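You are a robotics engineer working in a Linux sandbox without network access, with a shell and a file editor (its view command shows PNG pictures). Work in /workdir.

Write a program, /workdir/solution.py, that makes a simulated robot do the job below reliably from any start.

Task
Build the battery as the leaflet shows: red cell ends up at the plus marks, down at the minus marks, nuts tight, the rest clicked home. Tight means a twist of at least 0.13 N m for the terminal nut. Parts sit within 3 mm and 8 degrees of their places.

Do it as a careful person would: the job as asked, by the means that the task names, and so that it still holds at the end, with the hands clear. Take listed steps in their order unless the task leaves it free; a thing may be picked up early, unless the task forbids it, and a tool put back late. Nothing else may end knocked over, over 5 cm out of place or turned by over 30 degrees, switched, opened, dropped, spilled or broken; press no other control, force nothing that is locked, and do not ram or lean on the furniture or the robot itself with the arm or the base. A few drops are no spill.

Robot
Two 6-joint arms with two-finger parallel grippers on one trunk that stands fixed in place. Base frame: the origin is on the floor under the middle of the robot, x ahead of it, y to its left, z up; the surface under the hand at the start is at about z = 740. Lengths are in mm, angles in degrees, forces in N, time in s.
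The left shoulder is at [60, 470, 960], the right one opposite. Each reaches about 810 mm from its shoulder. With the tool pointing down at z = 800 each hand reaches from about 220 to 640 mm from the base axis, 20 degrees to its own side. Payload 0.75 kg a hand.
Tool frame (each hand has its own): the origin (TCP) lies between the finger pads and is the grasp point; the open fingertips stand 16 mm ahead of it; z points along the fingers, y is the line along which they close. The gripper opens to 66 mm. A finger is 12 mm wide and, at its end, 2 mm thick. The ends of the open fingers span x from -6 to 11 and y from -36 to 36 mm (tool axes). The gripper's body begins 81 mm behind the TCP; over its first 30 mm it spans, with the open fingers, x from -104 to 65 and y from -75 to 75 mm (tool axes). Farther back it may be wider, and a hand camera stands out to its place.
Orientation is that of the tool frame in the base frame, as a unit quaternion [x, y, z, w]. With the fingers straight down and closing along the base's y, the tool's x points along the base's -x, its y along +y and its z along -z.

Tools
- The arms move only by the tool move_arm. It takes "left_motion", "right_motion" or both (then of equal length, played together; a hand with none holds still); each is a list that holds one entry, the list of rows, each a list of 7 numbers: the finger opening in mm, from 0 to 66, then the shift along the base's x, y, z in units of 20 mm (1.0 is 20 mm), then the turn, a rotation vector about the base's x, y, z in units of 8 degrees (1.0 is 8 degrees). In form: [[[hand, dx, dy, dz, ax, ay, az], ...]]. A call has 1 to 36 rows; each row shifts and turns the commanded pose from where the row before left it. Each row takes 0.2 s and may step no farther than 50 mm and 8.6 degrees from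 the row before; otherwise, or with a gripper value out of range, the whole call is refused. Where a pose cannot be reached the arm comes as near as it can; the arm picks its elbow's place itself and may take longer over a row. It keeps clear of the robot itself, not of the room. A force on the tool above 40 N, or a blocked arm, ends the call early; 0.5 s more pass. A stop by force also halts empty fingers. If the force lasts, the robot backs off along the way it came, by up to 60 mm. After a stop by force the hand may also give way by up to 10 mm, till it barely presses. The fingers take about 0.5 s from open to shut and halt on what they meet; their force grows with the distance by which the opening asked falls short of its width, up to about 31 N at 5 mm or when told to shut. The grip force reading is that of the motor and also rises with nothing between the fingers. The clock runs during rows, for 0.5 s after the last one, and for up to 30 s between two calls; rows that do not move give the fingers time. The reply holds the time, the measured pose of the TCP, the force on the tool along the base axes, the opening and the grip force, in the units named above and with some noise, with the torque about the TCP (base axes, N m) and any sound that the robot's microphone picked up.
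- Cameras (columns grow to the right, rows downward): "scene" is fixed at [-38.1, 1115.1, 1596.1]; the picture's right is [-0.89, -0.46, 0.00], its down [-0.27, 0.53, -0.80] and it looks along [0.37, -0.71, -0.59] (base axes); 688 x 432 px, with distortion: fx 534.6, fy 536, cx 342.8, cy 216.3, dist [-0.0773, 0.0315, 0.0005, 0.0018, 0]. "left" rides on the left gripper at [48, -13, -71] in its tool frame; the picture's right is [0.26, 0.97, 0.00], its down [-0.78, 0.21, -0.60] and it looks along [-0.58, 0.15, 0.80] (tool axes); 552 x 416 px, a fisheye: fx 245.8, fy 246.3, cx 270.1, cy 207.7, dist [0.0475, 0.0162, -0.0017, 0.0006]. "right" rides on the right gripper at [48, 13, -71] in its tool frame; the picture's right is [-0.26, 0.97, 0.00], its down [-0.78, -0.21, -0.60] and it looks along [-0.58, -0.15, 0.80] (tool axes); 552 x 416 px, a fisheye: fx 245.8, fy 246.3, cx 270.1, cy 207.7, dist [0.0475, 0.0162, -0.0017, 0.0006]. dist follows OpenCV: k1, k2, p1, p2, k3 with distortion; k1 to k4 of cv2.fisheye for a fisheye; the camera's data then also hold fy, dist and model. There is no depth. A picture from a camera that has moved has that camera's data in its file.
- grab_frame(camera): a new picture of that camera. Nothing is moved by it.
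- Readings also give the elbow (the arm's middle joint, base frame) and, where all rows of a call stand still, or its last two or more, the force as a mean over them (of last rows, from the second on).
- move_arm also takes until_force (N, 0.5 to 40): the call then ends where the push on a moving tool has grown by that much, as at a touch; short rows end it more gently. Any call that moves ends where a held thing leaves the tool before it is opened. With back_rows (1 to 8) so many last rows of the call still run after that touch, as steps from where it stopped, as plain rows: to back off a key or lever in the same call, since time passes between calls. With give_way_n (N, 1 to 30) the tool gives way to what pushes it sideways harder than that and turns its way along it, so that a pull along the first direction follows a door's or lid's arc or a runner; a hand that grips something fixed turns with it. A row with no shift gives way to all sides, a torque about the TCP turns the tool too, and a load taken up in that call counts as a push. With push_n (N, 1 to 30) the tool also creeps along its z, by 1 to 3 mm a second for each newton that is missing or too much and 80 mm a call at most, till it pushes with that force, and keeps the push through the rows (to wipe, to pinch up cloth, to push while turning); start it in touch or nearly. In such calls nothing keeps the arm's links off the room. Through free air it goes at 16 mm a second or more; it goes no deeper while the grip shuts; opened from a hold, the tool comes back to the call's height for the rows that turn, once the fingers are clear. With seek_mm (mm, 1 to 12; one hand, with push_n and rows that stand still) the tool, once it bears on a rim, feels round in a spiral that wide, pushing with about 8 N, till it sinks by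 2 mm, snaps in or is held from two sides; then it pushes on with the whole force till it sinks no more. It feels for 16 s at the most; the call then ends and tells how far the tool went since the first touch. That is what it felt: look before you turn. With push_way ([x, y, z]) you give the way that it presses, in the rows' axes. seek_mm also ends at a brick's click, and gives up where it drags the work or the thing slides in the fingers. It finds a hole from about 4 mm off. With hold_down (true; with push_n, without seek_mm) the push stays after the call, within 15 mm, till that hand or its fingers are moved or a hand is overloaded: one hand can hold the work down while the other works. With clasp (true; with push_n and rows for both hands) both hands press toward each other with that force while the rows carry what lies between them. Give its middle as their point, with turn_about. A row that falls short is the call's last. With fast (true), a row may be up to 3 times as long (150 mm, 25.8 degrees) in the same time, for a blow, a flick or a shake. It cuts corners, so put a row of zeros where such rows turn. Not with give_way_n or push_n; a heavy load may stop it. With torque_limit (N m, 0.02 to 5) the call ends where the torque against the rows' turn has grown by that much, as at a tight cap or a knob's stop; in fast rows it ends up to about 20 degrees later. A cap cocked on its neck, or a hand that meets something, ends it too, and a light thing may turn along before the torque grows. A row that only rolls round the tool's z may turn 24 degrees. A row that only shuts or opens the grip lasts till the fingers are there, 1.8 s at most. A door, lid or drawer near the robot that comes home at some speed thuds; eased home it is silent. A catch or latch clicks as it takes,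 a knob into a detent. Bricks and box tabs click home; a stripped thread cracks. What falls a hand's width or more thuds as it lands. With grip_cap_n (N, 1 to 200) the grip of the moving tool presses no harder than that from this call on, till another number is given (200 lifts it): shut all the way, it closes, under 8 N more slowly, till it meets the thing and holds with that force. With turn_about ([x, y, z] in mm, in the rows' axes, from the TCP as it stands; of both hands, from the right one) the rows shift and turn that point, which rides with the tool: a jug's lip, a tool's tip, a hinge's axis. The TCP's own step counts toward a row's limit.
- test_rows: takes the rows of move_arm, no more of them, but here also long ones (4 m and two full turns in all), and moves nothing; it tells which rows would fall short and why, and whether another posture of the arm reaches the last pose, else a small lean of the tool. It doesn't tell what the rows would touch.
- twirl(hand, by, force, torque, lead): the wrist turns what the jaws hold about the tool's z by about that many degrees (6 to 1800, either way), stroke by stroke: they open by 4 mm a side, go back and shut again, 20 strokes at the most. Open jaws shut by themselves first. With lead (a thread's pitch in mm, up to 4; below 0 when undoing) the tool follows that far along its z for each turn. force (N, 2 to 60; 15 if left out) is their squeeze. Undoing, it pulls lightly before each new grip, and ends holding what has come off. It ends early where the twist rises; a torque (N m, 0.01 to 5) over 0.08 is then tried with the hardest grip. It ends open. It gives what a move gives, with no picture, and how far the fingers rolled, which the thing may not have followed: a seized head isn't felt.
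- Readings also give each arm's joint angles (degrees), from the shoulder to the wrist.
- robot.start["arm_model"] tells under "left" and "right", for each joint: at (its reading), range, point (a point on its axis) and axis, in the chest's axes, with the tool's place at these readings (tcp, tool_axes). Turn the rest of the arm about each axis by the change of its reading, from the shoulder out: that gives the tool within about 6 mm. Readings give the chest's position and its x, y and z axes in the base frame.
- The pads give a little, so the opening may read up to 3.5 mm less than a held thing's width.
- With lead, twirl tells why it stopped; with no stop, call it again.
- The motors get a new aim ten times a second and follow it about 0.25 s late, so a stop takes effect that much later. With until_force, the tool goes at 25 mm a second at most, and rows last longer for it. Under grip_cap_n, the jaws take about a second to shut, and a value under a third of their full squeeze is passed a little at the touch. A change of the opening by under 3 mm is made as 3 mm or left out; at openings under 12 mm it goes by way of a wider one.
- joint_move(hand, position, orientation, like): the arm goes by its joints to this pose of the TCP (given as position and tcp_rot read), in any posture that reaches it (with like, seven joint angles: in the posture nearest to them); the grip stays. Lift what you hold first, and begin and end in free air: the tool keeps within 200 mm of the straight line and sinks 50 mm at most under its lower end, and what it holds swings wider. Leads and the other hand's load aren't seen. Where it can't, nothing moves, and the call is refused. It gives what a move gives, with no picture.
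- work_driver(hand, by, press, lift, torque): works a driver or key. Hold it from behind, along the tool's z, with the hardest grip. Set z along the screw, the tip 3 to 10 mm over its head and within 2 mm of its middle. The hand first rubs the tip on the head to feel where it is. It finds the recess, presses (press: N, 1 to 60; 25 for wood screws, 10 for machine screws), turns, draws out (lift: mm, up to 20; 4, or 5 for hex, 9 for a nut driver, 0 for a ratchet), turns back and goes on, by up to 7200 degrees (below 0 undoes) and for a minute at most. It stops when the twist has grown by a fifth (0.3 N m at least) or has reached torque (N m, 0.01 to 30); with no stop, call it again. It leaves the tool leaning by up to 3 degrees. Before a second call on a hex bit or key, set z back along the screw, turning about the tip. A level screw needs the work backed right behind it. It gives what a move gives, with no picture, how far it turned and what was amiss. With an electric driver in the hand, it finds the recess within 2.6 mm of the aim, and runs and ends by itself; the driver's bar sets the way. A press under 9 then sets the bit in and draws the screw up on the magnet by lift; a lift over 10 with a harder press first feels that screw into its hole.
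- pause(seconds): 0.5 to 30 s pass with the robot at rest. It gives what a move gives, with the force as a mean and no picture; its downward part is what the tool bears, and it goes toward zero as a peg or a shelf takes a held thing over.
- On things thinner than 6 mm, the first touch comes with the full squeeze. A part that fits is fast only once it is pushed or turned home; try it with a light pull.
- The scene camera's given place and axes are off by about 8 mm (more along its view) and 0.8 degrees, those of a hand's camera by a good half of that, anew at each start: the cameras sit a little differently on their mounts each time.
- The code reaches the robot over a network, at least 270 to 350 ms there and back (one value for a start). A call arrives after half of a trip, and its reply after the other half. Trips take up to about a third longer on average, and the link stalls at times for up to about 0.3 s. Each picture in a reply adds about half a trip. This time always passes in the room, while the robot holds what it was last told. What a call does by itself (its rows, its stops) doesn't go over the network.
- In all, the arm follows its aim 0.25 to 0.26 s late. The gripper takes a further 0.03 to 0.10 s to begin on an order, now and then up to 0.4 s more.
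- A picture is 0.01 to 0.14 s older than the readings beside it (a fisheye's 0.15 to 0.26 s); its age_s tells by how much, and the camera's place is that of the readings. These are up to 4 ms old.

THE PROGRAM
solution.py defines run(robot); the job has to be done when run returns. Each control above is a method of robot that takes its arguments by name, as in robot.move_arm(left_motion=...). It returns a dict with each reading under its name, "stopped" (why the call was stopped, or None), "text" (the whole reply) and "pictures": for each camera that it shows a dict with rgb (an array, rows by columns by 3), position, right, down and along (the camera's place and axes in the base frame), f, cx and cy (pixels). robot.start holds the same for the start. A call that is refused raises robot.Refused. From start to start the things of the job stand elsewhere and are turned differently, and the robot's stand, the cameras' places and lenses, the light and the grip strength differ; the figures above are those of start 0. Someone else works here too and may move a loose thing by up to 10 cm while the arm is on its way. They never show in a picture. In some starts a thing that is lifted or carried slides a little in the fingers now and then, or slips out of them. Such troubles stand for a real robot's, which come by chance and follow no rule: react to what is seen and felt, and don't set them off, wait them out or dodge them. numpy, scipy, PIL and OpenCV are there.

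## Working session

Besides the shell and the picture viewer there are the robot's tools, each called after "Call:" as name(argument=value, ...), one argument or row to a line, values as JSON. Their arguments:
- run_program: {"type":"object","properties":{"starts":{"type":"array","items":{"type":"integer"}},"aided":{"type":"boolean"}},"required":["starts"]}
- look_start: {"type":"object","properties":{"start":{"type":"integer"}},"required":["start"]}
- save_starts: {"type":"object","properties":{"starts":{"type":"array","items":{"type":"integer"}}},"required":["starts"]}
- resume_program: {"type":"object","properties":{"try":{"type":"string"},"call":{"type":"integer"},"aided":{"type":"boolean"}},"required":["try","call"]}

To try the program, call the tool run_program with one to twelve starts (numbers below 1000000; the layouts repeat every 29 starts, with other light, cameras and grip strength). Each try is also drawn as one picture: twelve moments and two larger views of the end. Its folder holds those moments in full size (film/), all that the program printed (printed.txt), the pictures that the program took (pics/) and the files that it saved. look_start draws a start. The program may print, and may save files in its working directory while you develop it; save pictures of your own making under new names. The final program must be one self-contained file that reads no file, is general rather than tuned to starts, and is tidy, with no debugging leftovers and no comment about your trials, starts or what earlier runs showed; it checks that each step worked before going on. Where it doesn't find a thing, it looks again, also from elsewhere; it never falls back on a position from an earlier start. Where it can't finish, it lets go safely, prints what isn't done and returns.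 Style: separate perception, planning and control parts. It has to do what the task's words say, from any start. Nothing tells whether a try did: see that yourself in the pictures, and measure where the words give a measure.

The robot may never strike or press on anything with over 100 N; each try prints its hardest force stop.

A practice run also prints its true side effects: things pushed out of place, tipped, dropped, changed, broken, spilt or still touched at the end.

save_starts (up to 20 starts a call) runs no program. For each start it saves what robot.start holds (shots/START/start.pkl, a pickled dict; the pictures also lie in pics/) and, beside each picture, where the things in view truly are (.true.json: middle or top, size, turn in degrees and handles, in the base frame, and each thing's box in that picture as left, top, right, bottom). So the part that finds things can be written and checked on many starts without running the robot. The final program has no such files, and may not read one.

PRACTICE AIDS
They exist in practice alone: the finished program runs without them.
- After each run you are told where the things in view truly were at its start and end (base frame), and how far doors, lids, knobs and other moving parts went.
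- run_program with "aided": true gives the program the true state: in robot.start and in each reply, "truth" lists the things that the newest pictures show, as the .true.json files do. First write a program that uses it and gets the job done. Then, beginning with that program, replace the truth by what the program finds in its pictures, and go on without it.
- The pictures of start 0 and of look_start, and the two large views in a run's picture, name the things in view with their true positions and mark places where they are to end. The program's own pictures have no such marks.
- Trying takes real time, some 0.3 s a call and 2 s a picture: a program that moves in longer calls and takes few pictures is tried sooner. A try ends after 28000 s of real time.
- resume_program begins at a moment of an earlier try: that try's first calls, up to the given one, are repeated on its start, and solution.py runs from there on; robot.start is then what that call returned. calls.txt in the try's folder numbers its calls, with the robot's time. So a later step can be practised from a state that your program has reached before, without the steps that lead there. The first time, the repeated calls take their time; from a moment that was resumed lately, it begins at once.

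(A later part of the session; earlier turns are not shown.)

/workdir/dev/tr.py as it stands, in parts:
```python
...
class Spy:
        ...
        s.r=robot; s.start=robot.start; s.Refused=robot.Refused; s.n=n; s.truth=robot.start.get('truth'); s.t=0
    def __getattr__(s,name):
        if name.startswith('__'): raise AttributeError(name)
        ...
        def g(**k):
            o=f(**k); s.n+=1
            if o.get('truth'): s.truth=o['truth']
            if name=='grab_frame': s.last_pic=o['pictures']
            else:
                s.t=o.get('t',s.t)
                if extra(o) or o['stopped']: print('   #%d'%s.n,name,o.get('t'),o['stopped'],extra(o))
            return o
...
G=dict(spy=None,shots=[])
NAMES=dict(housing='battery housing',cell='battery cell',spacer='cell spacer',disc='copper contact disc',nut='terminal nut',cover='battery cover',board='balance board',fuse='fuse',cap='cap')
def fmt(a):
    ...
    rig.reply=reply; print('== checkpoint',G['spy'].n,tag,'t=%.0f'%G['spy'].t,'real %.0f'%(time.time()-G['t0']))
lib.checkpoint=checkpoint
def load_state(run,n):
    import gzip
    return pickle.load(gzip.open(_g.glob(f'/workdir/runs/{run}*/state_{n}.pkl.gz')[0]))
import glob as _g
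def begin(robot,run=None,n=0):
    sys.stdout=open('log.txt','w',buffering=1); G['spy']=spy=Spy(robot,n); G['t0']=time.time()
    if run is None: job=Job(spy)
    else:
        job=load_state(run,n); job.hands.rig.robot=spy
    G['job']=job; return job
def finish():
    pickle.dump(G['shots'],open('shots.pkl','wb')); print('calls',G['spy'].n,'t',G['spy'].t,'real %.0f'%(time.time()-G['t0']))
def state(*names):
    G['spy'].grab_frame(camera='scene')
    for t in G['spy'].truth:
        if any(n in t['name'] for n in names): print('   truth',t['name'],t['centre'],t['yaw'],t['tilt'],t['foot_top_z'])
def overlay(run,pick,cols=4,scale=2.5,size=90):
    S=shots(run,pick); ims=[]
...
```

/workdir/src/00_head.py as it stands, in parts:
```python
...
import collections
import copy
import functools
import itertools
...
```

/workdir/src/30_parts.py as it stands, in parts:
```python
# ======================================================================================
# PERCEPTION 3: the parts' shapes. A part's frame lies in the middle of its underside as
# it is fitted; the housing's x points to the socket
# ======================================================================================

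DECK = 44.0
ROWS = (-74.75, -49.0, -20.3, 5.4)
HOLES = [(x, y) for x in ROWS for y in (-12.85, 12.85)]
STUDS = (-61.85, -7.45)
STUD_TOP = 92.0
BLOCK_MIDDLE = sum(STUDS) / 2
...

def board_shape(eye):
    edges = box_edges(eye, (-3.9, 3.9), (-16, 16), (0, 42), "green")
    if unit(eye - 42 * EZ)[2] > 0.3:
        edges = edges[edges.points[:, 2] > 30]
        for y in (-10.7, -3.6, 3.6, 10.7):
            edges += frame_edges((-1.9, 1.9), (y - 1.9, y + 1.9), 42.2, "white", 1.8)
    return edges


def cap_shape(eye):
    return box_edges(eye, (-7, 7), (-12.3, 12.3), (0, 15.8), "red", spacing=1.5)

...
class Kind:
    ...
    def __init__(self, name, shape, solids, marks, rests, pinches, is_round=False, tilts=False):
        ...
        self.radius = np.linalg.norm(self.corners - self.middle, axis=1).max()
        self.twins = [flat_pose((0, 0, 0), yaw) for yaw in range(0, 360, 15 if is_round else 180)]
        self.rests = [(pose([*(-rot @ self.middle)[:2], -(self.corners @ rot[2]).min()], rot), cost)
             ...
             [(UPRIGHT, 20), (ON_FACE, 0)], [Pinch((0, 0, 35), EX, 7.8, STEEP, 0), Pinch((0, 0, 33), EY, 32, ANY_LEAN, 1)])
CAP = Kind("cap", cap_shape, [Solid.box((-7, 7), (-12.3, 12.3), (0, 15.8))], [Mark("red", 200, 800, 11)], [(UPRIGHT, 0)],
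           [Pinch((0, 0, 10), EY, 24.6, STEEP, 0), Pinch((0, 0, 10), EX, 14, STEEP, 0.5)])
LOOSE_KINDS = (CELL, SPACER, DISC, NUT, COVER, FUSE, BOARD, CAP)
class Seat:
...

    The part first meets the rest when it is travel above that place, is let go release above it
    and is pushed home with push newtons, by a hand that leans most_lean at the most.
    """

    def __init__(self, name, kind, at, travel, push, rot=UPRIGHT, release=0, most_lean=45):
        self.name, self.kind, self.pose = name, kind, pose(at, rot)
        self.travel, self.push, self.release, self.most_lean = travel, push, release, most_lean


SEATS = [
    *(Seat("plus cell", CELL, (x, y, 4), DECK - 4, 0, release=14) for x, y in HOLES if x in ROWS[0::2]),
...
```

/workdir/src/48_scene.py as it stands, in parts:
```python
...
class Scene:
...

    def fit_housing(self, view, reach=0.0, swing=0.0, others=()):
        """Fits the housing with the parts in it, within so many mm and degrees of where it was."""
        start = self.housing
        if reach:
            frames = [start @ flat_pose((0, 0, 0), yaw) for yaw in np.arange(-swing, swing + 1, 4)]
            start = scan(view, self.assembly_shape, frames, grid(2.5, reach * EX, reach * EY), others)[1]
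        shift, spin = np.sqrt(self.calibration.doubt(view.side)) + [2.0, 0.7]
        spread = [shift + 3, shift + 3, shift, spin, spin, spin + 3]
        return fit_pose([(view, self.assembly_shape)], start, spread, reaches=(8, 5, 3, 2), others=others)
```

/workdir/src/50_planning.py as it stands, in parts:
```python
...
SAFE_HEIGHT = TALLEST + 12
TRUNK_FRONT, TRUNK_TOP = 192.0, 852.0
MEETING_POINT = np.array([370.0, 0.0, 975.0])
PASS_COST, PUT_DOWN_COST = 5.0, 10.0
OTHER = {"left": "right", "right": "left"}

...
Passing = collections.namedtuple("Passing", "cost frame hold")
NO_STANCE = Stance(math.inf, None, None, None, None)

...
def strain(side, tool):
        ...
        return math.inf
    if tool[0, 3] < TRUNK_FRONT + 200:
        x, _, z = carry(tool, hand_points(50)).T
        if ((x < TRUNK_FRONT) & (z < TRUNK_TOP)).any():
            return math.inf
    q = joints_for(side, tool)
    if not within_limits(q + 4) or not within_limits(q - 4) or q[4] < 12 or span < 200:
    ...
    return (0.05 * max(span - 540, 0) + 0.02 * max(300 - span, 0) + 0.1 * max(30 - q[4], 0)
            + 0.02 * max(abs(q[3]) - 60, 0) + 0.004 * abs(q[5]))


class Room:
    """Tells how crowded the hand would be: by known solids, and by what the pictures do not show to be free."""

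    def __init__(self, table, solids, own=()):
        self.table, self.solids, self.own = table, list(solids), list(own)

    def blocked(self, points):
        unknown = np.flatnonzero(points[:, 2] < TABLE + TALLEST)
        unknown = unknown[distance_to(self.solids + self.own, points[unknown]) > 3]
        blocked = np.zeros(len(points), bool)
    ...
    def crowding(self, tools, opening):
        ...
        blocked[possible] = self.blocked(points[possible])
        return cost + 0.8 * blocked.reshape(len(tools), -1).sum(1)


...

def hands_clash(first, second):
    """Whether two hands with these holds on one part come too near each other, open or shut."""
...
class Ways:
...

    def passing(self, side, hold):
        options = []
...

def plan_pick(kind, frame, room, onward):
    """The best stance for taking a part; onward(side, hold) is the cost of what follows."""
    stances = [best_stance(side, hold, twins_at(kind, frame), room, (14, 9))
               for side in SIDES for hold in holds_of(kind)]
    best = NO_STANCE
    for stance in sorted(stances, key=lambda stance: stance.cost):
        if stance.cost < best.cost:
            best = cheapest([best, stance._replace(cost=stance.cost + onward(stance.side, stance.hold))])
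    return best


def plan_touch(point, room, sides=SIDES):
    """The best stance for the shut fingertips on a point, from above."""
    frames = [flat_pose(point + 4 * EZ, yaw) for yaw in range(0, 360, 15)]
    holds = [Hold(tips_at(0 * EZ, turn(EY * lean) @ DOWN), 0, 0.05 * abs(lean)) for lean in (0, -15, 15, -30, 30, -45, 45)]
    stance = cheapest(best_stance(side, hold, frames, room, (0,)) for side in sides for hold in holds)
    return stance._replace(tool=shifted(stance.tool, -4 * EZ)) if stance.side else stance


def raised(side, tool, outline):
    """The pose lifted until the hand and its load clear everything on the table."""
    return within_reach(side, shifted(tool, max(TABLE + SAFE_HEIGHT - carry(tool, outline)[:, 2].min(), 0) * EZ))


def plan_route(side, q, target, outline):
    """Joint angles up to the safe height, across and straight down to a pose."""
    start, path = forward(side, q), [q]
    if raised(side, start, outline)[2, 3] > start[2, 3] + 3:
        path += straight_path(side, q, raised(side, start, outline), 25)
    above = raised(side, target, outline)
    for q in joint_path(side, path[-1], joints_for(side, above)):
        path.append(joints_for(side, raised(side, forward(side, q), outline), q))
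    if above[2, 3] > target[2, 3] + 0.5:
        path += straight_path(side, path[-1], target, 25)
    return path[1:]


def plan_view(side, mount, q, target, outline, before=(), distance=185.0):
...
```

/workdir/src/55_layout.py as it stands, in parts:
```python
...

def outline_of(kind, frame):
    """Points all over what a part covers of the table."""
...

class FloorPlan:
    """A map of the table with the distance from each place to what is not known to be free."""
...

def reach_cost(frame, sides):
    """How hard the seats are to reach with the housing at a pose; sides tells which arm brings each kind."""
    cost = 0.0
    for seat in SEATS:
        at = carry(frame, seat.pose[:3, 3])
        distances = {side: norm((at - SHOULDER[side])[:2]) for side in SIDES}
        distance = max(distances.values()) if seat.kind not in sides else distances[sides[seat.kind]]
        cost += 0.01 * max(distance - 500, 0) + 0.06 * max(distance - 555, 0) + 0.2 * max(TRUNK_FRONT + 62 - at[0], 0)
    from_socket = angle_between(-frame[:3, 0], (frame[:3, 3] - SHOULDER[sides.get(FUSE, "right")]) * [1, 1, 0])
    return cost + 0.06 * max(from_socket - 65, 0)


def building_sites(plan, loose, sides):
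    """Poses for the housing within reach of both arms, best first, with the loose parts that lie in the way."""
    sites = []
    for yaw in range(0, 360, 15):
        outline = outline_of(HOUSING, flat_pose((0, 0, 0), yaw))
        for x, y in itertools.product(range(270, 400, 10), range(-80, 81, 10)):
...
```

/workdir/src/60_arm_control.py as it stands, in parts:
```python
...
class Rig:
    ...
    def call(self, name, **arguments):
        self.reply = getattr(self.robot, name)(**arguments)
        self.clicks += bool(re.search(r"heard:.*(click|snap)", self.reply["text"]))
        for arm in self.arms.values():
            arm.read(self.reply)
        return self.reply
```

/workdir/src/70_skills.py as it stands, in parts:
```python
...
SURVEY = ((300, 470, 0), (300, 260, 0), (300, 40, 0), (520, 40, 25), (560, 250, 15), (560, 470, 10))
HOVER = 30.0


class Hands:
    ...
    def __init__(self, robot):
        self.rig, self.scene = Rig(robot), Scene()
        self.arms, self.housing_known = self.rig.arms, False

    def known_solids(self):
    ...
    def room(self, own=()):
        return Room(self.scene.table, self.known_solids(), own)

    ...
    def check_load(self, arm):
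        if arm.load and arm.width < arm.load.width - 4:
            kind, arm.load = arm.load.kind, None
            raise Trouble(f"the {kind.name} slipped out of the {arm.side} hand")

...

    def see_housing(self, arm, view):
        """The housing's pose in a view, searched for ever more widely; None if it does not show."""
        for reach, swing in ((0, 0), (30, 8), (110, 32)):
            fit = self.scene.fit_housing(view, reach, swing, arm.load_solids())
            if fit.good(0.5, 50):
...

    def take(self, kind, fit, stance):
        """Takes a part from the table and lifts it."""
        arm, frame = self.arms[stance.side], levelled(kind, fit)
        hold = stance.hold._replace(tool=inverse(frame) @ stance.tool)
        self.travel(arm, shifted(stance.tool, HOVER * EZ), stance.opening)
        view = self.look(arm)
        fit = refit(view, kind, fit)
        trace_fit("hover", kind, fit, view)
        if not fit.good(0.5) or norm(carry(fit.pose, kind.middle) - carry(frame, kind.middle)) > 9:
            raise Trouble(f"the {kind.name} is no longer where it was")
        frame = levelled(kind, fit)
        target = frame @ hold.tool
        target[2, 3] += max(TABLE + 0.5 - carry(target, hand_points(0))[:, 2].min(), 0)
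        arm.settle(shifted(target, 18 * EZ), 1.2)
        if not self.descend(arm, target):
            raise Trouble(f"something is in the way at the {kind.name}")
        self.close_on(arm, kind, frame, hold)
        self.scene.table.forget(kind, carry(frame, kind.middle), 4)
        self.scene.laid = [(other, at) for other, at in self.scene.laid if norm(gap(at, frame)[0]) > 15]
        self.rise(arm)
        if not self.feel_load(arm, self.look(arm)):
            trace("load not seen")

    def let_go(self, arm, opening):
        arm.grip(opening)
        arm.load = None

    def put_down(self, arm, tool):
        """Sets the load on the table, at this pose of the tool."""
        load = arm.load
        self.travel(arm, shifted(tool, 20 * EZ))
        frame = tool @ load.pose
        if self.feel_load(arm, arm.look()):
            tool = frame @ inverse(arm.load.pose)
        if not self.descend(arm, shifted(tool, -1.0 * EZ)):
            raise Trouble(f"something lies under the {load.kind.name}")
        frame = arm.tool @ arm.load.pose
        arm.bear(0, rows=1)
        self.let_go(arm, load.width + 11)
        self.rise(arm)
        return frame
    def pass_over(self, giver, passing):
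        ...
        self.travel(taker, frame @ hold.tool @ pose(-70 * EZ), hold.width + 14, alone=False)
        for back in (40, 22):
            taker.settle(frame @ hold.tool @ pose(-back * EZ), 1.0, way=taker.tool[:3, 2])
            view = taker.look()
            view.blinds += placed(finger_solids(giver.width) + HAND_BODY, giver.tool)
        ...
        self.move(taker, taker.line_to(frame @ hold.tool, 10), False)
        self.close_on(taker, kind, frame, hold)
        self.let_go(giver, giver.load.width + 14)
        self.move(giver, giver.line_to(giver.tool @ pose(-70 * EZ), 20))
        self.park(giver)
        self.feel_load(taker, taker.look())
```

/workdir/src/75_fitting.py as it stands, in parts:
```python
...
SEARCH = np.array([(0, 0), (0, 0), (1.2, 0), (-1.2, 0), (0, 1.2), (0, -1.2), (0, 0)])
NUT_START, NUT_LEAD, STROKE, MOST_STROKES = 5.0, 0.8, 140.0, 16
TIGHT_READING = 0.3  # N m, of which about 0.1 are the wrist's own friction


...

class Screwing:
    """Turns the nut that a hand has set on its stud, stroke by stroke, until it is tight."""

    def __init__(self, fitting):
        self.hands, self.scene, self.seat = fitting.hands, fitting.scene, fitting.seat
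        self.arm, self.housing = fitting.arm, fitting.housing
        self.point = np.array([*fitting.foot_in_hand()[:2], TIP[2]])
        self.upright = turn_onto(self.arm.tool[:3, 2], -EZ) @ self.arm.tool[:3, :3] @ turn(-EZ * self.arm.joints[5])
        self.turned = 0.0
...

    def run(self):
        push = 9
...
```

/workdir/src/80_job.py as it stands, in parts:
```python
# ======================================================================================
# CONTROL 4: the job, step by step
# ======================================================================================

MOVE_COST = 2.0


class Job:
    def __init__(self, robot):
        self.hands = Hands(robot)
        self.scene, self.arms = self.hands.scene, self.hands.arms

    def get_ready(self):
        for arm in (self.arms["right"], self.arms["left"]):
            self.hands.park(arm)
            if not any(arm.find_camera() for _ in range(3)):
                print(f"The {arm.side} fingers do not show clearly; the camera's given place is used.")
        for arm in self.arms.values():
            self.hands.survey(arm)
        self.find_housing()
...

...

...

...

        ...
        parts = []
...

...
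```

```bash
cd /workdir/dev; python3 - <<'EOF'
from ed import *
# ---- shapes
fn('30','board_shape','''
def board_shape(eye):
    edges = box_edges(eye, (-3.9, 3.9), (-16, 16), (0, 42), "green")
    if unit(eye - 42 * EZ)[2] > 0.3:
        low = edges[(edges.points[:, 2] > 20) & (edges.points[:, 2] <= 36)]
        edges = edges[edges.points[:, 2] > 36] + Edges(low.points, low.along, low.across)
        for y in (-10.7, -3.6, 3.6, 10.7):
            edges += frame_edges((-1.9, 1.9), (y - 1.9, y + 1.9), 42.2, "bright", 1.2)
    return edges
''')
sub('30','box_edges(eye, (-7, 7), (-12.3, 12.3), (0, 15.8), "red", spacing=1.5)','box_edges(eye, (-7.3, 7.3), (-12.8, 12.8), (0, 15.9), "red", spacing=1.5)')
sub('30','[Solid.box((-7, 7), (-12.3, 12.3), (0, 15.8))]','[Solid.box((-7.5, 7.5), (-13, 13), (0, 16))]')
sub('30','[Pinch((0, 0, 10), EY, 24.6, STEEP, 0), Pinch((0, 0, 10), EX, 14, STEEP, 0.5)]','[Pinch((0, 0, 10), EY, 26, STEEP, 0), Pinch((0, 0, 10), EX, 15, STEEP, 0.5)]')
sub('30','''    The part first meets the rest when it is travel above that place, is let go release above it
    and is pushed home with push newtons, by a hand that leans most_lean at the most.
    """

    def __init__(self, name, kind, at, travel, push, rot=UPRIGHT, release=0, most_lean=45):
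        self.name, self.kind, self.pose = name, kind, pose(at, rot)
        self.travel, self.push, self.release, self.most_lean = travel, push, release, most_lean
''','''    The part first meets the rest when it is travel above that place and is let go release above it,
    by a hand that leans most_lean at the most. Some parts have to be pushed until they click.
    """

    def __init__(self, name, kind, at, travel, rot=UPRIGHT, release=0, most_lean=46, clicks=False):
        self.name, self.kind, self.pose = name, kind, pose(at, rot)
        self.travel, self.release, self.most_lean, self.clicks = travel, release, most_lean, clicks
''')
s=open('/workdir/src/30_parts.py').read()
s=s[:s.index('SEATS = [')]+'''FUSE_SEAT = Seat("fuse", FUSE, (FUSE_SLOT, 0, DECK), 12.6, most_lean=56, clicks=True)
SEATS = [
    *(Seat("plus cell", CELL, (x, y, 4), DECK - 4, release=14) for x, y in HOLES if x in ROWS[0::2]),
    *(Seat("minus cell", CELL, (x, y, 74), DECK - 4, UPSIDE_DOWN, 14) for x, y in HOLES if x in ROWS[1::2]),
    Seat("spacer", SPACER, (BLOCK_MIDDLE, 0, 64), STUD_TOP - 64),
    *(Seat("disc", DISC, (x, 0, 74), STUD_TOP - 74) for x in STUDS),
    *(Seat("nut", NUT, (x, 0, 85), STUD_TOP - 85, most_lean=4) for x in STUDS),
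    Seat("cover", COVER, (BLOCK_MIDDLE, 0, 72), 27, clicks=True),
    FUSE_SEAT,
    Seat("board", BOARD, (BOARD_SLOT, 0, 26), DECK - 26, clicks=True),
    Seat("cap", CAP, (SOCKET, 0, DECK), SOCKET_TOP - DECK, clicks=True),
]


'''
open('/workdir/src/30_parts.py','w').write(s)
sub('30','''        self.twins = [flat''','''        self.is_long = self.radius > 50
        self.twins = [flat''')
# ---- scene
fn('48','fit_housing','''
    def fit_housing(self, view, reach=0.0, swing=0.0, others=()):
        """Fits the housing with the parts in it, within so many mm and degrees of where it was."""
        start = self.housing
        if reach:
            frames = [start @ flat_pose((0, 0, 0), yaw) for yaw in np.arange(-swing, swing + 1, 4)]
            start = scan(view, self.assembly_shape, frames, grid(2.5, reach * EX, reach * EY), others)[1]
        shift, spin = np.sqrt(self.calibration.doubt(view.side)) + [2.0, 0.7]
        spread = [shift + 3, shift + 3, shift, spin, spin, spin + 3]
        return fit_pose([(view, self.assembly_shape)], start, spread, reaches=(8, 5, 3, 2), others=others)

    def fit_in_seat(self, view, seat, housing):
        """Fits a part in its seat or on its way into it."""
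        frame = housing @ seat.pose
        others = [solid.moved(housing @ at) for kind, at in self.bodies() for solid in kind.solids]
        start = scan(view, seat.kind.shape, [frame], np.outer(np.arange(0, seat.travel + 2, 1.5), EZ), others)[1]
        fits = [fit_pose([(view, seat.kind.shape)], at, [0.5, 0.5, 4, 1.5, 1.5, 1], others=others) for at in (frame, start)]
        return fits[1] if merit(fits[1]) > merit(fits[0]) + 0.1 else fits[0]
''')
# ---- planning
sub('50','''    if tool[0, 3] < TRUNK_FRONT + 200:
        x, _, z = carry(tool, hand_points(50)).T
        if ((x < TRUNK_FRONT) & (z < TRUNK_TOP)).any():
            return math.inf
''','''    x, _, z = carry(tool, hand_points(50)).T
    if ((x < TRUNK_FRONT) & (z < TRUNK_TOP)).any():
        return math.inf
''')
sub('50','''            + 0.02 * max(abs(q[3]) - 60, 0) + 0.004 * abs(q[5]))''','''            + 0.02 * max(abs(q[3]) - 60, 0) + 0.004 * abs(q[5])
            + 0.15 * max((x - 0.25 * (z - TABLE)).max() - LEAFLET_FOOT, 0))''')
sub('50','TRUNK_FRONT, TRUNK_TOP = 192.0, 852.0','TRUNK_FRONT, TRUNK_TOP, LEAFLET_FOOT = 192.0, 852.0, 710.0')
sub('50','''    """Tells how crowded the hand would be: by known solids, and by what the pictures do not show to be free."""

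    def __init__(self, table, solids, own=()):
        self.table, self.solids, self.own = table, list(solids), list(own)
''','''    """Tells how crowded the hand would be: by known solids, and by what the pictures do not show to be free.

    own holds the solids of the part that the hand is after, failed the poses in which it had no luck.
    """

    def __init__(self, table, solids, own=(), failed=()):
        self.table, self.solids, self.own, self.failed = table, list(solids), list(own), list(failed)
''')
sub('50','''        return cost + 0.8 * blocked.reshape(len(tools), -1).sum(1)
''','''        for failed in self.failed:
            cost += [3 * all(norm(off) < 25 for off in gap(failed, tool)) for tool in tools]
        return cost + 0.8 * blocked.reshape(len(tools), -1).sum(1)
''')
fn('50','best_stance','''
def from_above(tool):
    return tool[2, 2] < -0.45 and abs(tool[2, 1]) < 0.45


def best_stance(side, hold, frames, room, spares, cant=0):
    """The best way for an arm to have a hold on a part at one of these poses, its fingers open by a spare.

    With a cant the hand also leans sideways, and the part squares itself as the fingers shut.
    """
    tools = [turned_about(hold.tool, turn(hold.tool[:3, 0] * cant), carry(hold.tool, 10 * EZ))] * len(frames)
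    tools = list(filter(from_above, map(np.matmul, frames, tools)))
    costs = np.array([strain(side, tool) + 0.04 * angle_between(tool[:3, 2], -EZ) + hold.cost for tool in tools])
    tools, costs = list(itertools.compress(tools, costs < math.inf)), costs[costs < math.inf]
    options = []
    for rank, spare in enumerate(spares if tools else ()):
        opening = min(hold.width + spare, OPEN)
        totals = costs + room.crowding(tools, opening) + rank + 0.2 * abs(cant)
        options.append(Stance(totals.min(), side, hold, tools[totals.argmin()], opening))
    return cheapest(options)
''')
fn('50','plan_pick','''
def plan_pick(kind, frame, room, onward):
    """The best stance for taking a part; onward(side, hold) is the cost of what follows."""
    stances = [best_stance(side, hold, twins_at(kind, frame), room, (14, 9), cant) for side in SIDES
               for hold in holds_of(kind) for cant in ((0, -5, 5, -10, 10) if kind.is_long else (0,))]
    best, onward_costs = NO_STANCE, {}
    for stance in sorted(stances, key=lambda stance: stance.cost):
        if stance.cost < best.cost:
            key = stance.side, id(stance.hold)
            if key not in onward_costs:
                onward_costs[key] = onward(stance.side, stance.hold)
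            best = cheapest([best, stance._replace(cost=stance.cost + onward_costs[key])])
    return best
''')
fn('50','plan_touch','''
def plan_touch(point, room, sides=SIDES):
    """The best stance for the shut fingertips at a point, from above."""
    frames = [flat_pose(point, yaw) for yaw in range(0, 360, 15)]
    holds = [Hold(tips_at(0 * EZ, turn(EY * lean) @ DOWN), 0, 0.05 * abs(lean)) for lean in range(-45, 46, 15)]
    return cheapest(best_stance(side, hold, frames, room, (0,)) for side in sides for hold in holds)


def plan_pull(kind, frame, room):
    """How shut fingertips can reach behind one end of a long part and swing that end toward the shoulder."""
    length, _, top = kind.solids[0].corners.max(0)
    around = Room(room.table, room.solids + room.own, failed=room.failed)
    options = []
    for side, end, face, beyond in itertools.product(SIDES, (-1, 1), (-1, 1), (12, 20, 28)):
        inward = bearing(heading(SHOULDER[side] - frame[:3, 3]))
        if -face * frame[:3, 1] @ inward > 0.4:
            point = carry(frame, [end * (length - 18), face * 27.5, max(top - 10, 2)]) - beyond * inward
            stance, way = plan_touch(point, around, [side]), (beyond + PULL) * inward
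            if stance.side:
                swung = frame @ turned_about(pose(), turn(-EZ * end * face * 35), -0.5 * end * length * EX)
                swept = np.insert(outline_of(kind, swung), 2, TABLE + 2, 1)
                cost = (stance.cost + room.crowding([shifted(stance.tool, way)], 0)[0] + 0.3 * room.blocked(swept).sum()
                        - 6 * end * frame[:3, 0] @ inward + 0.05 * beyond)
                options.append(Pull(cost, side, stance.tool, way, swung))
    return cheapest(options)
''')
sub('50','NO_STANCE =','Pull = collections.namedtuple("Pull", "cost side tool way frame")\nNO_STANCE =')
sub('50','PASS_COST, PUT_DOWN_COST = 5.0, 10.0','PASS_COST, PUT_DOWN_COST = 5.0, 10.0\nPULL = 45.0')
sub('50','''    def passing(self, side, hold):''','''    def next_holds(self, side):
        """The arms and holds with which the part should be taken again after this arm has put it down."""
        ends = [end for ends in self.ends.values() for end in ends if end.cost < math.inf]
        usable = [end for end in ends if put_down_cost(self.seat.kind, end.hold, -0.6) < math.inf]
        return sorted(usable, key=lambda end: end.cost - 0.5 * (end.side == side))[:6]

    def passing(self, side, hold):''')
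fn('50','put_down_cost','''
def rests_for(kind, hold, steep=-0.69):
    """The rests, with their costs, in which a hand with this hold can have a part on the table."""
    rests = [(rest @ twin, cost) for rest, cost in kind.rests for twin in kind.twins]
    return [(rest, cost) for rest, cost in rests if (rest @ hold.tool)[2, 2] < steep and abs((rest @ hold.tool)[2, 1]) < 0.1]


def put_down_cost(kind, hold, steep=-0.69):
    return min((cost for _, cost in rests_for(kind, hold, steep)), default=math.inf)
''')
fn('55','reach_cost','''
def reach_cost(frame, sides):
    """How hard the seats are to reach with the housing at a pose; sides tells which arm brings each kind."""
    leaning = FUSE_SEAT.pose @ tips_at(12 * EZ, turn(EY * 45) @ DOWN)
    cost = min(min(1.5 * strain(side, shifted(frame @ leaning, -12 * EX)) + 2 * (side != sides.get(FUSE, side))
                   for side in SIDES), 30)
    for seat in SEATS:
        at = carry(frame, seat.pose[:3, 3])
        distances = {side: norm((at - SHOULDER[side])[:2]) for side in SIDES}
        distance = max(distances.values()) if seat.kind not in sides else distances[sides[seat.kind]]
        cost += 0.01 * max(distance - 500, 0) + 0.06 * max(distance - 555, 0) + 0.2 * max(TRUNK_FRONT + 62 - at[0], 0)
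    return cost
''')
sub('55','    for yaw in range(0, 360, 15):\n        outline','    for yaw in range(-110, 111, 10):\n        outline')
fn('55','plan_put_down','''
def plan_put_down(side, kind, hold, room, plan, next_holds=()):
    """A stance for setting a held part on a free spot, so that it can be taken again with one of next_holds."""
    rests = rests_for(kind, hold)
    if not rests:
        return NO_STANCE
    rest = min(rests, key=lambda option: option[1] + (option[0] @ hold.tool)[2, 2])[0]

    def onward(frame):
        tools = [(end, twin @ end.hold.tool) for end in next_holds for twin in twins_at(kind, frame)[::1 + 2 * kind.is_round]]
        return min([end.cost + strain(end.side, tool) for end, tool in tools if from_above(tool)] + [20])

    sides = [side] + [end.side for end in next_holds[:1]]
    distances = np.max([np.linalg.norm(plan.cells - SHOULDER[who][:2], axis=1) for who in sides], 0)
    spare = plan.distances.ravel() - kind.radius
    costs = (0.01 * np.abs(distances - 420) + 0.1 * np.maximum(distances - 560, 0) + 0.1 * np.maximum(35 - spare, 0)
             + 0.1 * np.maximum(300 - plan.cells[:, 0], 0) + np.where(spare < 5, math.inf, 0))
    options = []
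    for _ in range(5):
        spot, cost = plan.cells[costs.argmin()], costs.min()
        for frame in (flat_pose([*spot, TABLE], yaw) @ rest for yaw in range(0, 360, 20)):
            stance = best_stance(side, hold, [frame], room, (10,))
            if stance.side:
                options.append(stance._replace(cost=stance.cost + cost + onward(frame)))
        costs[np.linalg.norm(plan.cells - spot, axis=1) < 40] = math.inf
    return cheapest(options)
''')
# outline_of moves to the first planning part
s=open('/workdir/src/55_layout.py').read(); a=s.index('def outline_of'); b=s.index('class FloorPlan'); t=s[a:b]
open('/workdir/src/55_layout.py','w').write(s[:a]+s[b:]); sub('50','def hands_clash',t+'def hands_clash')
# ---- rig
sub('60','''        self.reply = getattr(self.robot, name)(**arguments)
''','''        try:
            self.reply = getattr(self.robot, name)(**arguments)
        except self.robot.Refused as refusal:
            raise Trouble(f"the robot refused: {refusal}") from refusal
''')
# ---- skills
sub('70','''        self.arms, self.housing_known = self.rig.arms, False
''','''        self.arms, self.failed = self.rig.arms, []
        self.housing_known, self.table_known = False, False
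''')
sub('70','return Room(self.scene.table, self.known_solids(), own)','return Room(self.scene.table, self.known_solids(), own, self.failed)')
sub('70','''            kind, arm.load = arm.load.kind, None
''','''            kind, arm.load, self.table_known = arm.load.kind, None, False
''')
sub('70','''    def see_housing(self, arm, view):
        """The housing's pose in a view, searched for ever more widely; None if it does not show."""
        for reach, swing in ((0, 0), (30, 8), (110, 32)):
            fit = self.scene.fit_housing(view, reach, swing, arm.load_solids())''','''    def see_housing(self, arm, view, others=()):
        """The housing's pose in a view, searched for ever more widely; None if it does not show."""
        for reach, swing in ((0, 0), (30, 8), (110, 32)):
            fit = self.scene.fit_housing(view, reach, swing, arm.load_solids() + list(others))''')
fn('70','take','''
    def take(self, kind, fit, stance):
        """Takes a part from the table and lifts it."""
        arm, frame = self.arms[stance.side], levelled(kind, fit)
        twin = min(kind.twins, key=lambda twin: norm(gap(frame @ twin @ stance.hold.tool, stance.tool)[1]))
        grasp = inverse(frame) @ stance.tool
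        self.failed.append(stance.tool)
        self.travel(arm, shifted(stance.tool, HOVER * EZ), stance.opening)
        view = self.look(arm)
        fit = refit(view, kind, fit)
        trace_fit("hover", kind, fit, view)
        if not fit.good(0.5) or norm(carry(fit.pose, kind.middle) - carry(frame, kind.middle)) > 9:
            self.table_known = False
            raise Trouble(f"the {kind.name} is no longer where it was")
        frame = levelled(kind, fit)
        target = frame @ grasp
        target[2, 3] += max(TABLE + 0.5 - carry(target, hand_points(round(stance.opening)))[:, 2].min(), 0)
        arm.settle(shifted(target, 18 * EZ), 1.2)
        if not self.descend(arm, target):
            raise Trouble(f"something is in the way at the {kind.name}")
        self.close_on(arm, kind, frame, stance.hold._replace(tool=twin @ stance.hold.tool))
        self.failed.pop()
        self.forget(kind, frame)
        self.rise(arm)
        self.feel_load(arm, self.look(arm))

    def forget(self, kind, frame):
        """A part has left this place."""
        self.scene.table.forget(kind, carry(frame, kind.middle), 4)
        self.scene.laid = [(other, at) for other, at in self.scene.laid if norm(gap(at, frame)[0]) > 15]

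    def pull(self, kind, frame, room):
        """Swings one end of a far part nearer; returns about where the part is then."""
        pull = plan_pull(kind, frame, room)
        trace("pull", pull.cost, pull.side, pull.tool)
        if pull.cost == math.inf:
            raise Trouble(f"the {kind.name} is out of reach")
        arm = self.arms[pull.side]
        self.travel(arm, shifted(pull.tool, HOVER * EZ), 0)
        arm.settle(shifted(pull.tool, 15 * EZ), 1.5)
        self.descend(arm, pull.tool)
        self.move(arm, arm.line_to(shifted(pull.tool, pull.way), 5), False)
        self.move(arm, arm.line_to(shifted(arm.tool, 12 * EZ - 8 * unit(pull.way)), 5), False)
        self.rise(arm)
        self.forget(kind, frame)
        return pull.frame
''')
sub('70','''        for back in (40, 22):
            taker.settle(frame @ hold.tool @ pose(-back * EZ), 1.0, way=taker.tool[:3, 2])
''','''        try:
            self.take_over(taker, giver, kind, frame, hold)
            self.let_go(giver, giver.load.width + 14)
        finally:
            empty = giver if taker.load else taker
            self.move(empty, empty.line_to(empty.tool @ pose(-70 * EZ), 20))
            self.park(empty)
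        self.check_load(taker)
        self.feel_load(taker, taker.look())

    def take_over(self, taker, giver, kind, frame, hold):
        for back in (40, 22):
            taker.settle(frame @ hold.tool @ pose(-back * EZ), 1.0, way=taker.tool[:3, 2])
            self.check_load(giver)
''')
sub('70','''        self.close_on(taker, kind, frame, hold)
        self.let_go(giver, giver.load.width + 14)
        self.move(giver, giver.line_to(giver.tool @ pose(-70 * EZ), 20))
        self.park(giver)
        self.feel_load(taker, taker.look())
''','''        self.close_on(taker, kind, frame, hold)
''')
EOF
cd ..; cat src/75_fitting.py | sed -n 1,20p >/dev/null
python3 - <<'EOF'
s=open('/workdir/src/75_fitting.py').read()
a=s.index('class Screwing')
fit=s[:a].rstrip('\n')+'''

    def push(self):
        """Pushes the part in ever harder, until it clicks or slides in the fingers."""
        arm, clicks = self.arm, self.hands.rig.clicks
        for force in PUSHES:
            arm.bear(force, self.foot_in_hand(), 3)
            trace("push", force, self.place(), arm.force)
            if self.hands.rig.clicks > clicks or self.place()[2] < -3.5 or arm.adrift:
                break

    def let_go(self):
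        self.arm.bear(0, self.foot_in_hand(), 2)
        self.hands.let_go(self.arm, self.arm.load.width + 8)


'''
fit=fit.replace('''NUT_START, NUT_LEAD, STROKE, MOST_STROKES = 5.0, 0.8, 140.0, 16
TIGHT_READING = 0.3  # N m, of which about 0.1 are the wrist's own friction
''','''PUSHES = (9, 15, 20, 25, 30)
''')
open('/workdir/src/75_fitting.py','w').write(fit)
scr=s[a:]
head='''# ======================================================================================
# CONTROL 4: screwing a nut down
# ======================================================================================

NUT_START, NUT_LEAD, STROKE, MOST_STROKES = 5.0, 0.8, 140.0, 16
NUT_OPENING = 38.0
TIGHT_READING = 0.3  # N m, of which about 0.1 are the wrist's own friction


'''
scr=scr.replace('''    def __init__(self, fitting):
        self.hands, self.scene, self.seat = fitting.hands, fitting.scene, fitting.seat
        self.arm, self.housing = fitting.arm, fitting.housing
        self.point = np.array([*fitting.foot_in_hand()[:2], TIP[2]])
''','''    def __init__(self, hands, seat, arm, housing):
        self.hands, self.scene, self.seat, self.arm, self.housing = hands, hands.scene, seat, arm, housing
        self.point = np.array([*arm.load.pose[:2, 3], TIP[2]]) if arm.load else TIP
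''').replace(', 38)',', NUT_OPENING)')
scr=scr[:scr.index('    def run(self):')]+'''    def screw(self):
        push = 9
        if not self.arm.load:
            self.regrip()
        for _ in range(MOST_STROKES):
            resists = self.stroke(4 if self.arm.load else 0)
            trace("stroke", resists, self.turned, carry(self.arm.tool, self.point) - carry(self.tool_at(0), self.point), self.arm.force, 100 * self.arm.moment[2])
            self.regrip()
            if resists:
                if self.tighten(push) > (TIGHT_READING if push < 12 else TIGHT_READING - 0.05):
                    return
                push = 14
                self.regrip()
        raise Trouble("the nut does not get tight")

    def run(self):
        try:
            self.screw()
        finally:
            self.hands.let_go(self.arm, NUT_OPENING)
            self.scene.calibration.put_housing(self.housing, 4)


'''
open('/workdir/src/77_screwing.py','w').write(head+scr)
s=open('/workdir/src/80_job.py').read()
s=s.replace('CONTROL 4','CONTROL 5').replace('MOVE_COST = 2.0','MOVE_COST = 2.0\nMOST_TRIES = 7')
a=s.index('class Job:'); b=s.index('    def calibrate(self, count)')
s=s[:a]+'''class Job:
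    def __init__(self, robot):
        self.hands = Hands(robot)
        self.scene, self.arms = self.hands.scene, self.hands.arms
        self.surveys = 0
        self.set_in, self.fastened = False, False

    def build(self):
        self.insist(self.get_ready)
        self.insist(self.place_housing)
        checkpoint("placed")
        for seat in SEATS:
            self.set_in, self.fastened = False, False
            self.insist(self.complete, seat)
            self.scene.fitted.append(seat)
            checkpoint(seat.name)

    def insist(self, step, *arguments):
        """Tries a step until it works, each time with the hands up and a true picture of the table."""
        for _ in range(MOST_TRIES):
            try:
                for arm in self.arms.values():
                    self.hands.check_load(arm)
                    self.hands.rise(arm)
                if self.surveys and not self.hands.table_known:
                    self.survey()
                return step(*arguments)
            except (Trouble, ValueError) as trouble:
                print(f"Once more: {trouble}.")
                trace_trouble(trouble)
        raise Trouble("a step failed again and again")

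    def stand_back(self):
        """Puts down what the hands hold and takes them clear."""
        for arm in sorted(self.arms.values(), key=lambda arm: arm.parked):
            for last_try in (False, False, True):
                with contextlib.suppress(Trouble, ValueError):
                    self.hands.rise(arm)
                    if arm.load and not last_try:
                        self.set_aside(arm)
                    self.hands.park(arm)

    # ---- finding things

    def get_ready(self):
        for arm in (self.arms["right"], self.arms["left"]):
            self.hands.park(arm)
            if not any(arm.find_camera() for _ in range(3)):
                print(f"The {arm.side} fingers do not show clearly; the camera's given place is used.")
        self.survey()
        self.calibrate(3)
        checkpoint("ready")

    def survey(self):
        """Maps the table anew, each time from other angles, and makes sure of the housing."""
        hands, twist = self.hands, (0, 70, -70)[self.surveys % 3]
        self.surveys += 1
        self.scene.table, self.scene.laid = Table(), []
        for arm in self.arms.values():
            hands.survey(arm, twist)
        if not hands.housing_known or not hands.calibrate(hands.nearest_arm(self.scene.housing[:3, 3]), 2):
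            self.find_housing()
        hands.table_known = True

'''+s[b:]
a=s.index('    def place_housing(self):')
s=s[:a]+'''    def place_housing(self):
        hands, scene = self.hands, self.scene
        for arm in self.arms.values():
            if arm.load and arm.load.kind is HOUSING:
                scene.calibration.put_housing(self.set_aside(arm), 5)
                scene.laid.pop()
            elif arm.load:
                self.set_aside(arm)
        hands.housing_known = True
        loose = self.loose_parts()
        sides = {kind: "left" if at[1] > 0 else "right" for kind, at in reversed(loose) if kind is not CELL}
        room = Room(scene.table, scene.laid_solids(), scene.assembly_solids())
        plan = FloorPlan(room, [(at, kind.radius + 22) for kind, at in loose if kind is not BOARD])
        sites = building_sites(plan, loose, sides)
        trace("here", reach_cost(scene.housing, sides), "sites", len(sites), [(round(c, 1), f[:2, 3], round(heading(f[:3, 0])), [k.name for k, _ in w]) for c, f, w in sites[:3]])
        if sites and sites[0][0] + MOVE_COST < reach_cost(scene.housing, sides):
            _, site, in_way = sites[0]
            for kind, at in in_way:
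                self.clear_away(kind, at, site)
            self.move_housing(site)

    def move_housing(self, site):
        hands, scene = self.hands, self.scene
        room = Room(scene.table, scene.laid_solids(), scene.assembly_solids(), hands.failed)
        stance = plan_pick(HOUSING, scene.housing, room, lambda side, hold: best_stance(side, hold, [site], room, (11,)).cost)
        trace("stance", stance.cost, stance.side, stance.tool)
        if stance.cost == math.inf:
            scene.calibration.put_housing(hands.pull(HOUSING, scene.housing, room))
            hands.table_known = False
            raise Trouble("the housing had to be pulled nearer")
        arm, hands.housing_known = self.arms[stance.side], False
        hands.take(HOUSING, Fit(scene.housing, VIEW_SPREAD, 1, 1), stance)
        scene.calibration.put_housing(hands.put_down(arm, site @ inverse(arm.load.pose)), 5)
        hands.housing_known = True
        self.calibrate(2)

    def clear_away(self, kind, spot, site):
        arm = self.pick(kind, spot, lambda side, hold: put_down_cost(kind, hold))
        if arm:
            self.set_aside(arm, avoid=[footprint(site, 30)])

    # ---- getting a part into the right hand

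    def pick(self, kind, spot, onward):
        """Takes the part that lies at a spot; returns the arm that has it, or None."""
        hands = self.hands
        for _ in range(4):
            fit = hands.locate(kind, spot)
            if fit is None:
                self.scene.table.forget(kind, spot, 0)
                return None
            frame = levelled(kind, fit)
            hands.forget(kind, frame, blobs=False)
            room = hands.room(placed(kind.solids, frame))
            stance = plan_pick(kind, frame, room, onward)
            trace("pick", stance.cost, stance.side, stance.opening, stance.tool[:3, 2] if stance.side else "")
            if stance.cost < math.inf:
                hands.take(kind, fit, stance)
                return self.arms[stance.side]
            if not kind.is_long:
                return None
            spot = carry(hands.pull(kind, frame, room), kind.middle)
        return None

    def set_aside(self, arm, next_holds=(), avoid=()):
        """Puts the load on a free spot."""
        kind, room = arm.load.kind, self.hands.room()
        plan = FloorPlan(room, avoid=[footprint(self.scene.housing, 25), *avoid])
        stance = plan_put_down(arm.side, kind, arm.hold, room, plan, next_holds)
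        trace("aside", stance.cost, stance.tool)
        if stance.cost == math.inf:
            raise Trouble(f"there is no room to put the {kind.name} down")
        self.scene.laid.append((kind, self.hands.put_down(arm, stance.tool)))
        return self.scene.laid[-1][1]

    def fetch(self, kind, ways):
        spots = [carry(frame, kind.middle) for other, frame in reversed(self.scene.laid) if other is kind]
        for spot in spots + [at for _, at in self.spots_of(kind)[:6]]:
            arm = self.pick(kind, spot, ways.cost)
            if arm:
                return arm
        self.hands.table_known = False
        raise Trouble(f"no {kind.name} was found")

    def bring(self, seat):
        """Gets a part into a hand that can fit it; returns that hand's stance at the seat."""
        for _ in range(5):
            ways = Ways(seat, self.scene.housing, self.hands.room())
            arm = next((arm for arm in self.arms.values() if arm.load), None) or self.fetch(seat.kind, ways)
            direct = ways.direct(arm.side, arm.hold)
            if direct.cost < PASS_COST:
                return direct
            passing = ways.passing(arm.side, arm.hold)
            aside = PUT_DOWN_COST + put_down_cost(seat.kind, arm.hold)
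            trace("ways", direct.cost, passing.cost, aside)
            if direct.cost < min(passing.cost, aside):
                return direct
            if passing.cost < aside:
                self.hands.pass_over(arm, passing)
            else:
                self.set_aside(arm, ways.next_holds(arm.side))
        raise Trouble(f"the {seat.name} cannot be brought to its seat")

    # ---- the other steps: a part goes into its seat

    def complete(self, seat):
        """Fits a part, or goes on where the last try ended, and checks that it sits right."""
        arm = self.fit(seat) if not self.set_in else self.hands.nearest_arm(carry(self.scene.housing, seat.pose[:3, 3]))
        height = self.hands.inspect(arm, seat)
        if height is None and not self.fastened:
            self.set_in, self.hands.table_known = False, False
            raise Trouble(f"the {seat.name} is not in its seat")
        if seat.kind is NUT and not self.fastened:
            self.screw_again(seat)
        elif not self.fastened and (seat.clicks or height > SEATED):
            self.press(seat, height)

    def fit(self, seat):
        """Brings a part, sets it in and, while it is still in the hand, fastens it."""
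        fitting, rig = Fitting(self.hands, seat, self.bring(seat)), self.hands.rig
        fitting.approach()
        clicks = rig.clicks
        fitting.insert()
        self.set_in = True
        if seat.kind is NUT:
            Screwing(self.hands, seat, fitting.arm, fitting.housing).run()
            self.fastened = True
        else:
            try:
                if seat.clicks and rig.clicks == clicks:
                    fitting.push()
            finally:
                self.fastened = seat.clicks and rig.clicks > clicks
                fitting.let_go()
        self.hands.rise(fitting.arm)
        return fitting.arm

    def screw_again(self, seat):
        hands = self.hands
        stance = cheapest(ends[0] for ends in Ways(seat, self.scene.housing, hands.room()).ends.values())
        if stance.cost == math.inf:
            raise Trouble("the nut is out of reach")
        arm = self.arms[stance.side]
        hands.travel(arm, shifted(stance.tool, HOVER * EZ), NUT_OPENING)
        housing = hands.see_housing(arm, arm.look())
        Screwing(hands, seat, arm, self.scene.housing if housing is None else housing).run()
        self.fastened = True
        hands.rise(arm)

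    def press(self, seat, height):
        """Presses a part home with the shut fingertips."""
        clicks = self.hands.rig.clicks
        arm = self.hands.press(seat, height, PUSHES[1:] + (35,) if seat.clicks else PUSHES[:1])
        self.fastened = self.hands.rig.clicks > clicks
        if not self.fastened:
            height = self.hands.inspect(arm, seat)
            if height is None or height > (1.0 if seat.clicks else SEATED):
                raise Trouble(f"the {seat.name} does not go home")


def run(robot):
    job = Job(robot)
    try:
        job.build()
    except Trouble as trouble:
        print(f"Giving up: {trouble}.")
    job.stand_back()
    left = [seat.name for seat in SEATS if seat not in job.scene.fitted]
    print("Not done: " + ", ".join(left) + "." if left else "The battery is built.")
'''
open('/workdir/src/80_job.py','w').write(s)
EOF
cd dev; python3 - <<'EOF'
from ed import *
sub('00','import copy\n','import contextlib\nimport copy\n')
fn('70','forget','''
    def forget(self, kind, frame, blobs=True):
        """A part leaves this place."""
        if blobs:
            self.scene.table.forget(kind, carry(frame, kind.middle), 4)
        self.scene.laid = [(other, at) for other, at in self.scene.laid if norm(gap(at, frame)[0]) > 15]
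''')
sub('70','HOVER = 30.0','HOVER = 30.0\nSEATED = 2.5')
s=open('/workdir/src/70_skills.py').read().rstrip('\n')
s+='''

    # ---- parts in the housing

    def inspect(self, arm, seat):
        """How high above its seat a part stands, by up to three views; None if it is not there."""
        frame, eyes, heights = self.scene.housing @ seat.pose, [], []
        for _ in range(3):
            near = norm(gap(arm.tool, frame)[0]) < 170 and not eyes
            view = self.look(arm) if near else self.look_at(arm, carry(frame, seat.kind.middle), eyes, 165)
            eyes.append(view.eye)
            housing = self.see_housing(arm, view, placed(seat.kind.solids, frame))
            if housing is not None:
                fit = self.scene.fit_in_seat(view, seat, housing)
                trace_fit("seated", seat.kind, fit, view, None, offset_of(fit.pose, housing @ seat.pose))
                if fit.good(0.4, 8):
                    heights.append(gap(housing @ seat.pose, fit.pose)[0][2])
                    if abs(heights[-1]) < SEATED - 0.7:
                        break
        return min(heights, key=abs, default=None)

    def press(self, seat, height, forces):
        """Presses on the top of a part in its seat, ever harder until it clicks; returns the arm that did."""
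        corners = carry(seat.pose, seat.kind.corners)
        top = np.array([*seat.pose[:2, 3] + [0, 5.2 * (seat.kind is DISC)], corners[:, 2].max() + height])
        stance = plan_touch(carry(self.scene.housing, top + 4 * EZ), self.room())
        if stance.cost == math.inf:
            raise Trouble(f"the {seat.name} is out of reach")
        arm, clicks = self.arms[stance.side], self.rig.clicks
        self.travel(arm, shifted(stance.tool, HOVER * EZ), OPEN)
        housing = self.see_housing(arm, arm.look(), placed(seat.kind.solids, self.scene.housing @ seat.pose))
        target = tips_at(carry(self.scene.housing if housing is None else housing, top), stance.tool[:3, :3])
        arm.grip(0)
        arm.settle(shifted(target, 5 * EZ), 0.7)
        self.descend(arm, shifted(target, (-2 - 6 * (seat.kind is SPACER)) * EZ))
        for force in forces:
            if self.rig.clicks == clicks and not arm.adrift:
                arm.bear(force, rows=3)
                trace("press", force, carry(arm.tool, TIP) - carry(target, TIP), arm.force)
        arm.bear(0, rows=2)
        self.rise(arm)
        arm.grip(OPEN)
        return arm


'''
open('/workdir/src/70_skills.py','w').write(s)
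sub('/workdir/dev/tr.py',"lib.checkpoint=checkpoint\n","""lib.checkpoint=checkpoint
def trace_trouble(t):
    tb=traceback.extract_tb(t.__traceback__); print('!! #%d'%G['spy'].n,type(t).__name__,t,'|',' '.join('%s:%d'%(f.name,f.lineno) for f in tb[1:]))
lib.trace_trouble=trace_trouble
def whole(robot,run=None,n=0):
    job=begin(robot,run,n)
    try:
        try:
            if run is None: job.build()
            else:
                if not job.scene.fitted: job.insist(job.place_housing); checkpoint('placed')
                for seat in SEATS[len(job.scene.fitted):]:
                    job.set_in=job.fastened=False; job.insist(job.complete,seat); job.scene.fitted.append(seat); checkpoint(seat.name)
        except Trouble as t: print('!! giving up',t)
        job.stand_back(); print('RESULT',len(job.scene.fitted),'clicks',job.hands.rig.clicks,'cpu %.0f'%time.process_time())
    except Exception: traceback.print_exc(file=sys.stdout); print('RESULT crash')
    finally: finish()
""")
sub('/workdir/dev/tr.py',"            if o.get('truth'): s.truth=o['truth']\n","            if o.get('truth'): s.truth=o['truth']; s.watch(o['truth'])\n")
sub('/workdir/dev/tr.py',"    def __getattr__(s,name):","""    def watch(s,truth):
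        last=s.__dict__.setdefault('last',{}); job=G.get('job')
        if not job: return
        tips=[a.tool[:3,3] for a in job.arms.values()]
        for t in truth:
            c=np.array(t['centre']); old=last.setdefault(t['name'],[])
            if s.n>1 and old and min(norm(c-o) for o in old)>6 and min(norm(c-p) for p in tips)>90 and norm((c-job.scene.housing[:3,3])[:2])>(0 if 'hous' in t['name'] else 90) and s.__dict__.get('seen_'+t['name'],0)>=(8 if t['name']=='battery cell' else 2 if ('nut' in t['name'] or 'disc' in t['name']) else 1):
                print('** #%d moved'%s.n,t['name'],c,t['yaw'],t['tilt'])
            if not old or min(norm(c-o) for o in old)>6: old.append(c); s.__dict__['seen_'+t['name']]=len(old)
    def __getattr__(s,name):""")
sub('/workdir/dev/tr.py',"print('   #%d'%s.n,name,o.get('t'),o['stopped'],extra(o))","print('   #%d'%s.n,name,o.get('t'),[e[:110] for e in extra(o)] or o['stopped'])")
sub('/workdir/dev/tr.py',"board='balance board',fuse='fuse',cap='cap')","board='balance board',fuse='blade fuse',cap='socket cap')")
EOF
cd ..; cat > solution.py <<'EOF'
import sys; sys.path.insert(0,'/workdir/dev')
import tr
def run(robot): tr.whole(robot)
EOF
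cat > tmp/w3.py <<'EOF'
import sys; sys.path.insert(0,'/workdir/dev')
from tr import *
class D: n=0
G['spy']=D
job=load_state('031',836); job.scene.fitted.append(SEATS[13]); H=job.hands; H.failed=[]
tab=Table(); tab.free=lambda p: np.ones(len(p),bool)
for k,c,yaw in ((COVER,(653,-70),63+34),(COVER,(689,-164),78+26),(SPACER,(619,24),-58-38.6),(SPACER,(602,88),68-35)):
    F=flat_pose([*c,TABLE],yaw); room=Room(tab,[],placed(k.solids,F)); t=time.time()
    st=plan_pick(k,F,room,lambda s,h:0); t1=time.time()-t; p=plan_pull(k,F,room)
    print(k.name,st.cost,t1,p.cost,time.time()-t,p.side,p.tool[:3,2] if p.side else '',p.way,carry(inverse(F)@p.tool,TIP), plan_pick(k,p.frame,room,lambda s,h:0).cost)
t=time.time(); ways=Ways(FUSE_SEAT,shifted(job.scene.housing,20*EX),H.room()); nh=ways.next_holds('right'); print([(e.side,e.cost,e.hold.tool[:3,2]) for e in nh])
st=plan_put_down('right',FUSE,holds_of(FUSE)[3],H.room(),FloorPlan(H.room()),nh); print(st.cost,st.tool@inverse(st.hold.tool),time.time()-t)
for i in (11,12,13,14,17,25,26,28):
    s=shots('033',[i])[0]; tag,name,F,sup=s['fits'][0]; k=KINDS[name]; f=fit_pose([(s['view'],k.shape)],F,[2,2,3,1,1,1]); D.truth=s['truth']
    print(i,tag,name,'%.2f -> %.2f'%(sup,f.support),f.found,f.by_kind,true_of(k,f.pose))
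EOF
python3 tmp/w3.py
```

```text
Traceback (most recent call last):
  File "/workdir/tmp/w3.py", line 10, in <module>
    print(k.name,st.cost,t1,p.cost,time.time()-t,p.side,p.tool[:3,2] if p.side else '',p.way,carry(inverse(F)@p.tool,TIP), plan_pick(k,p.frame,room,lambda s,h:0).cost)
                                                                                       ^^^^^
AttributeError: 'Stance' object has no attribute 'way'
```

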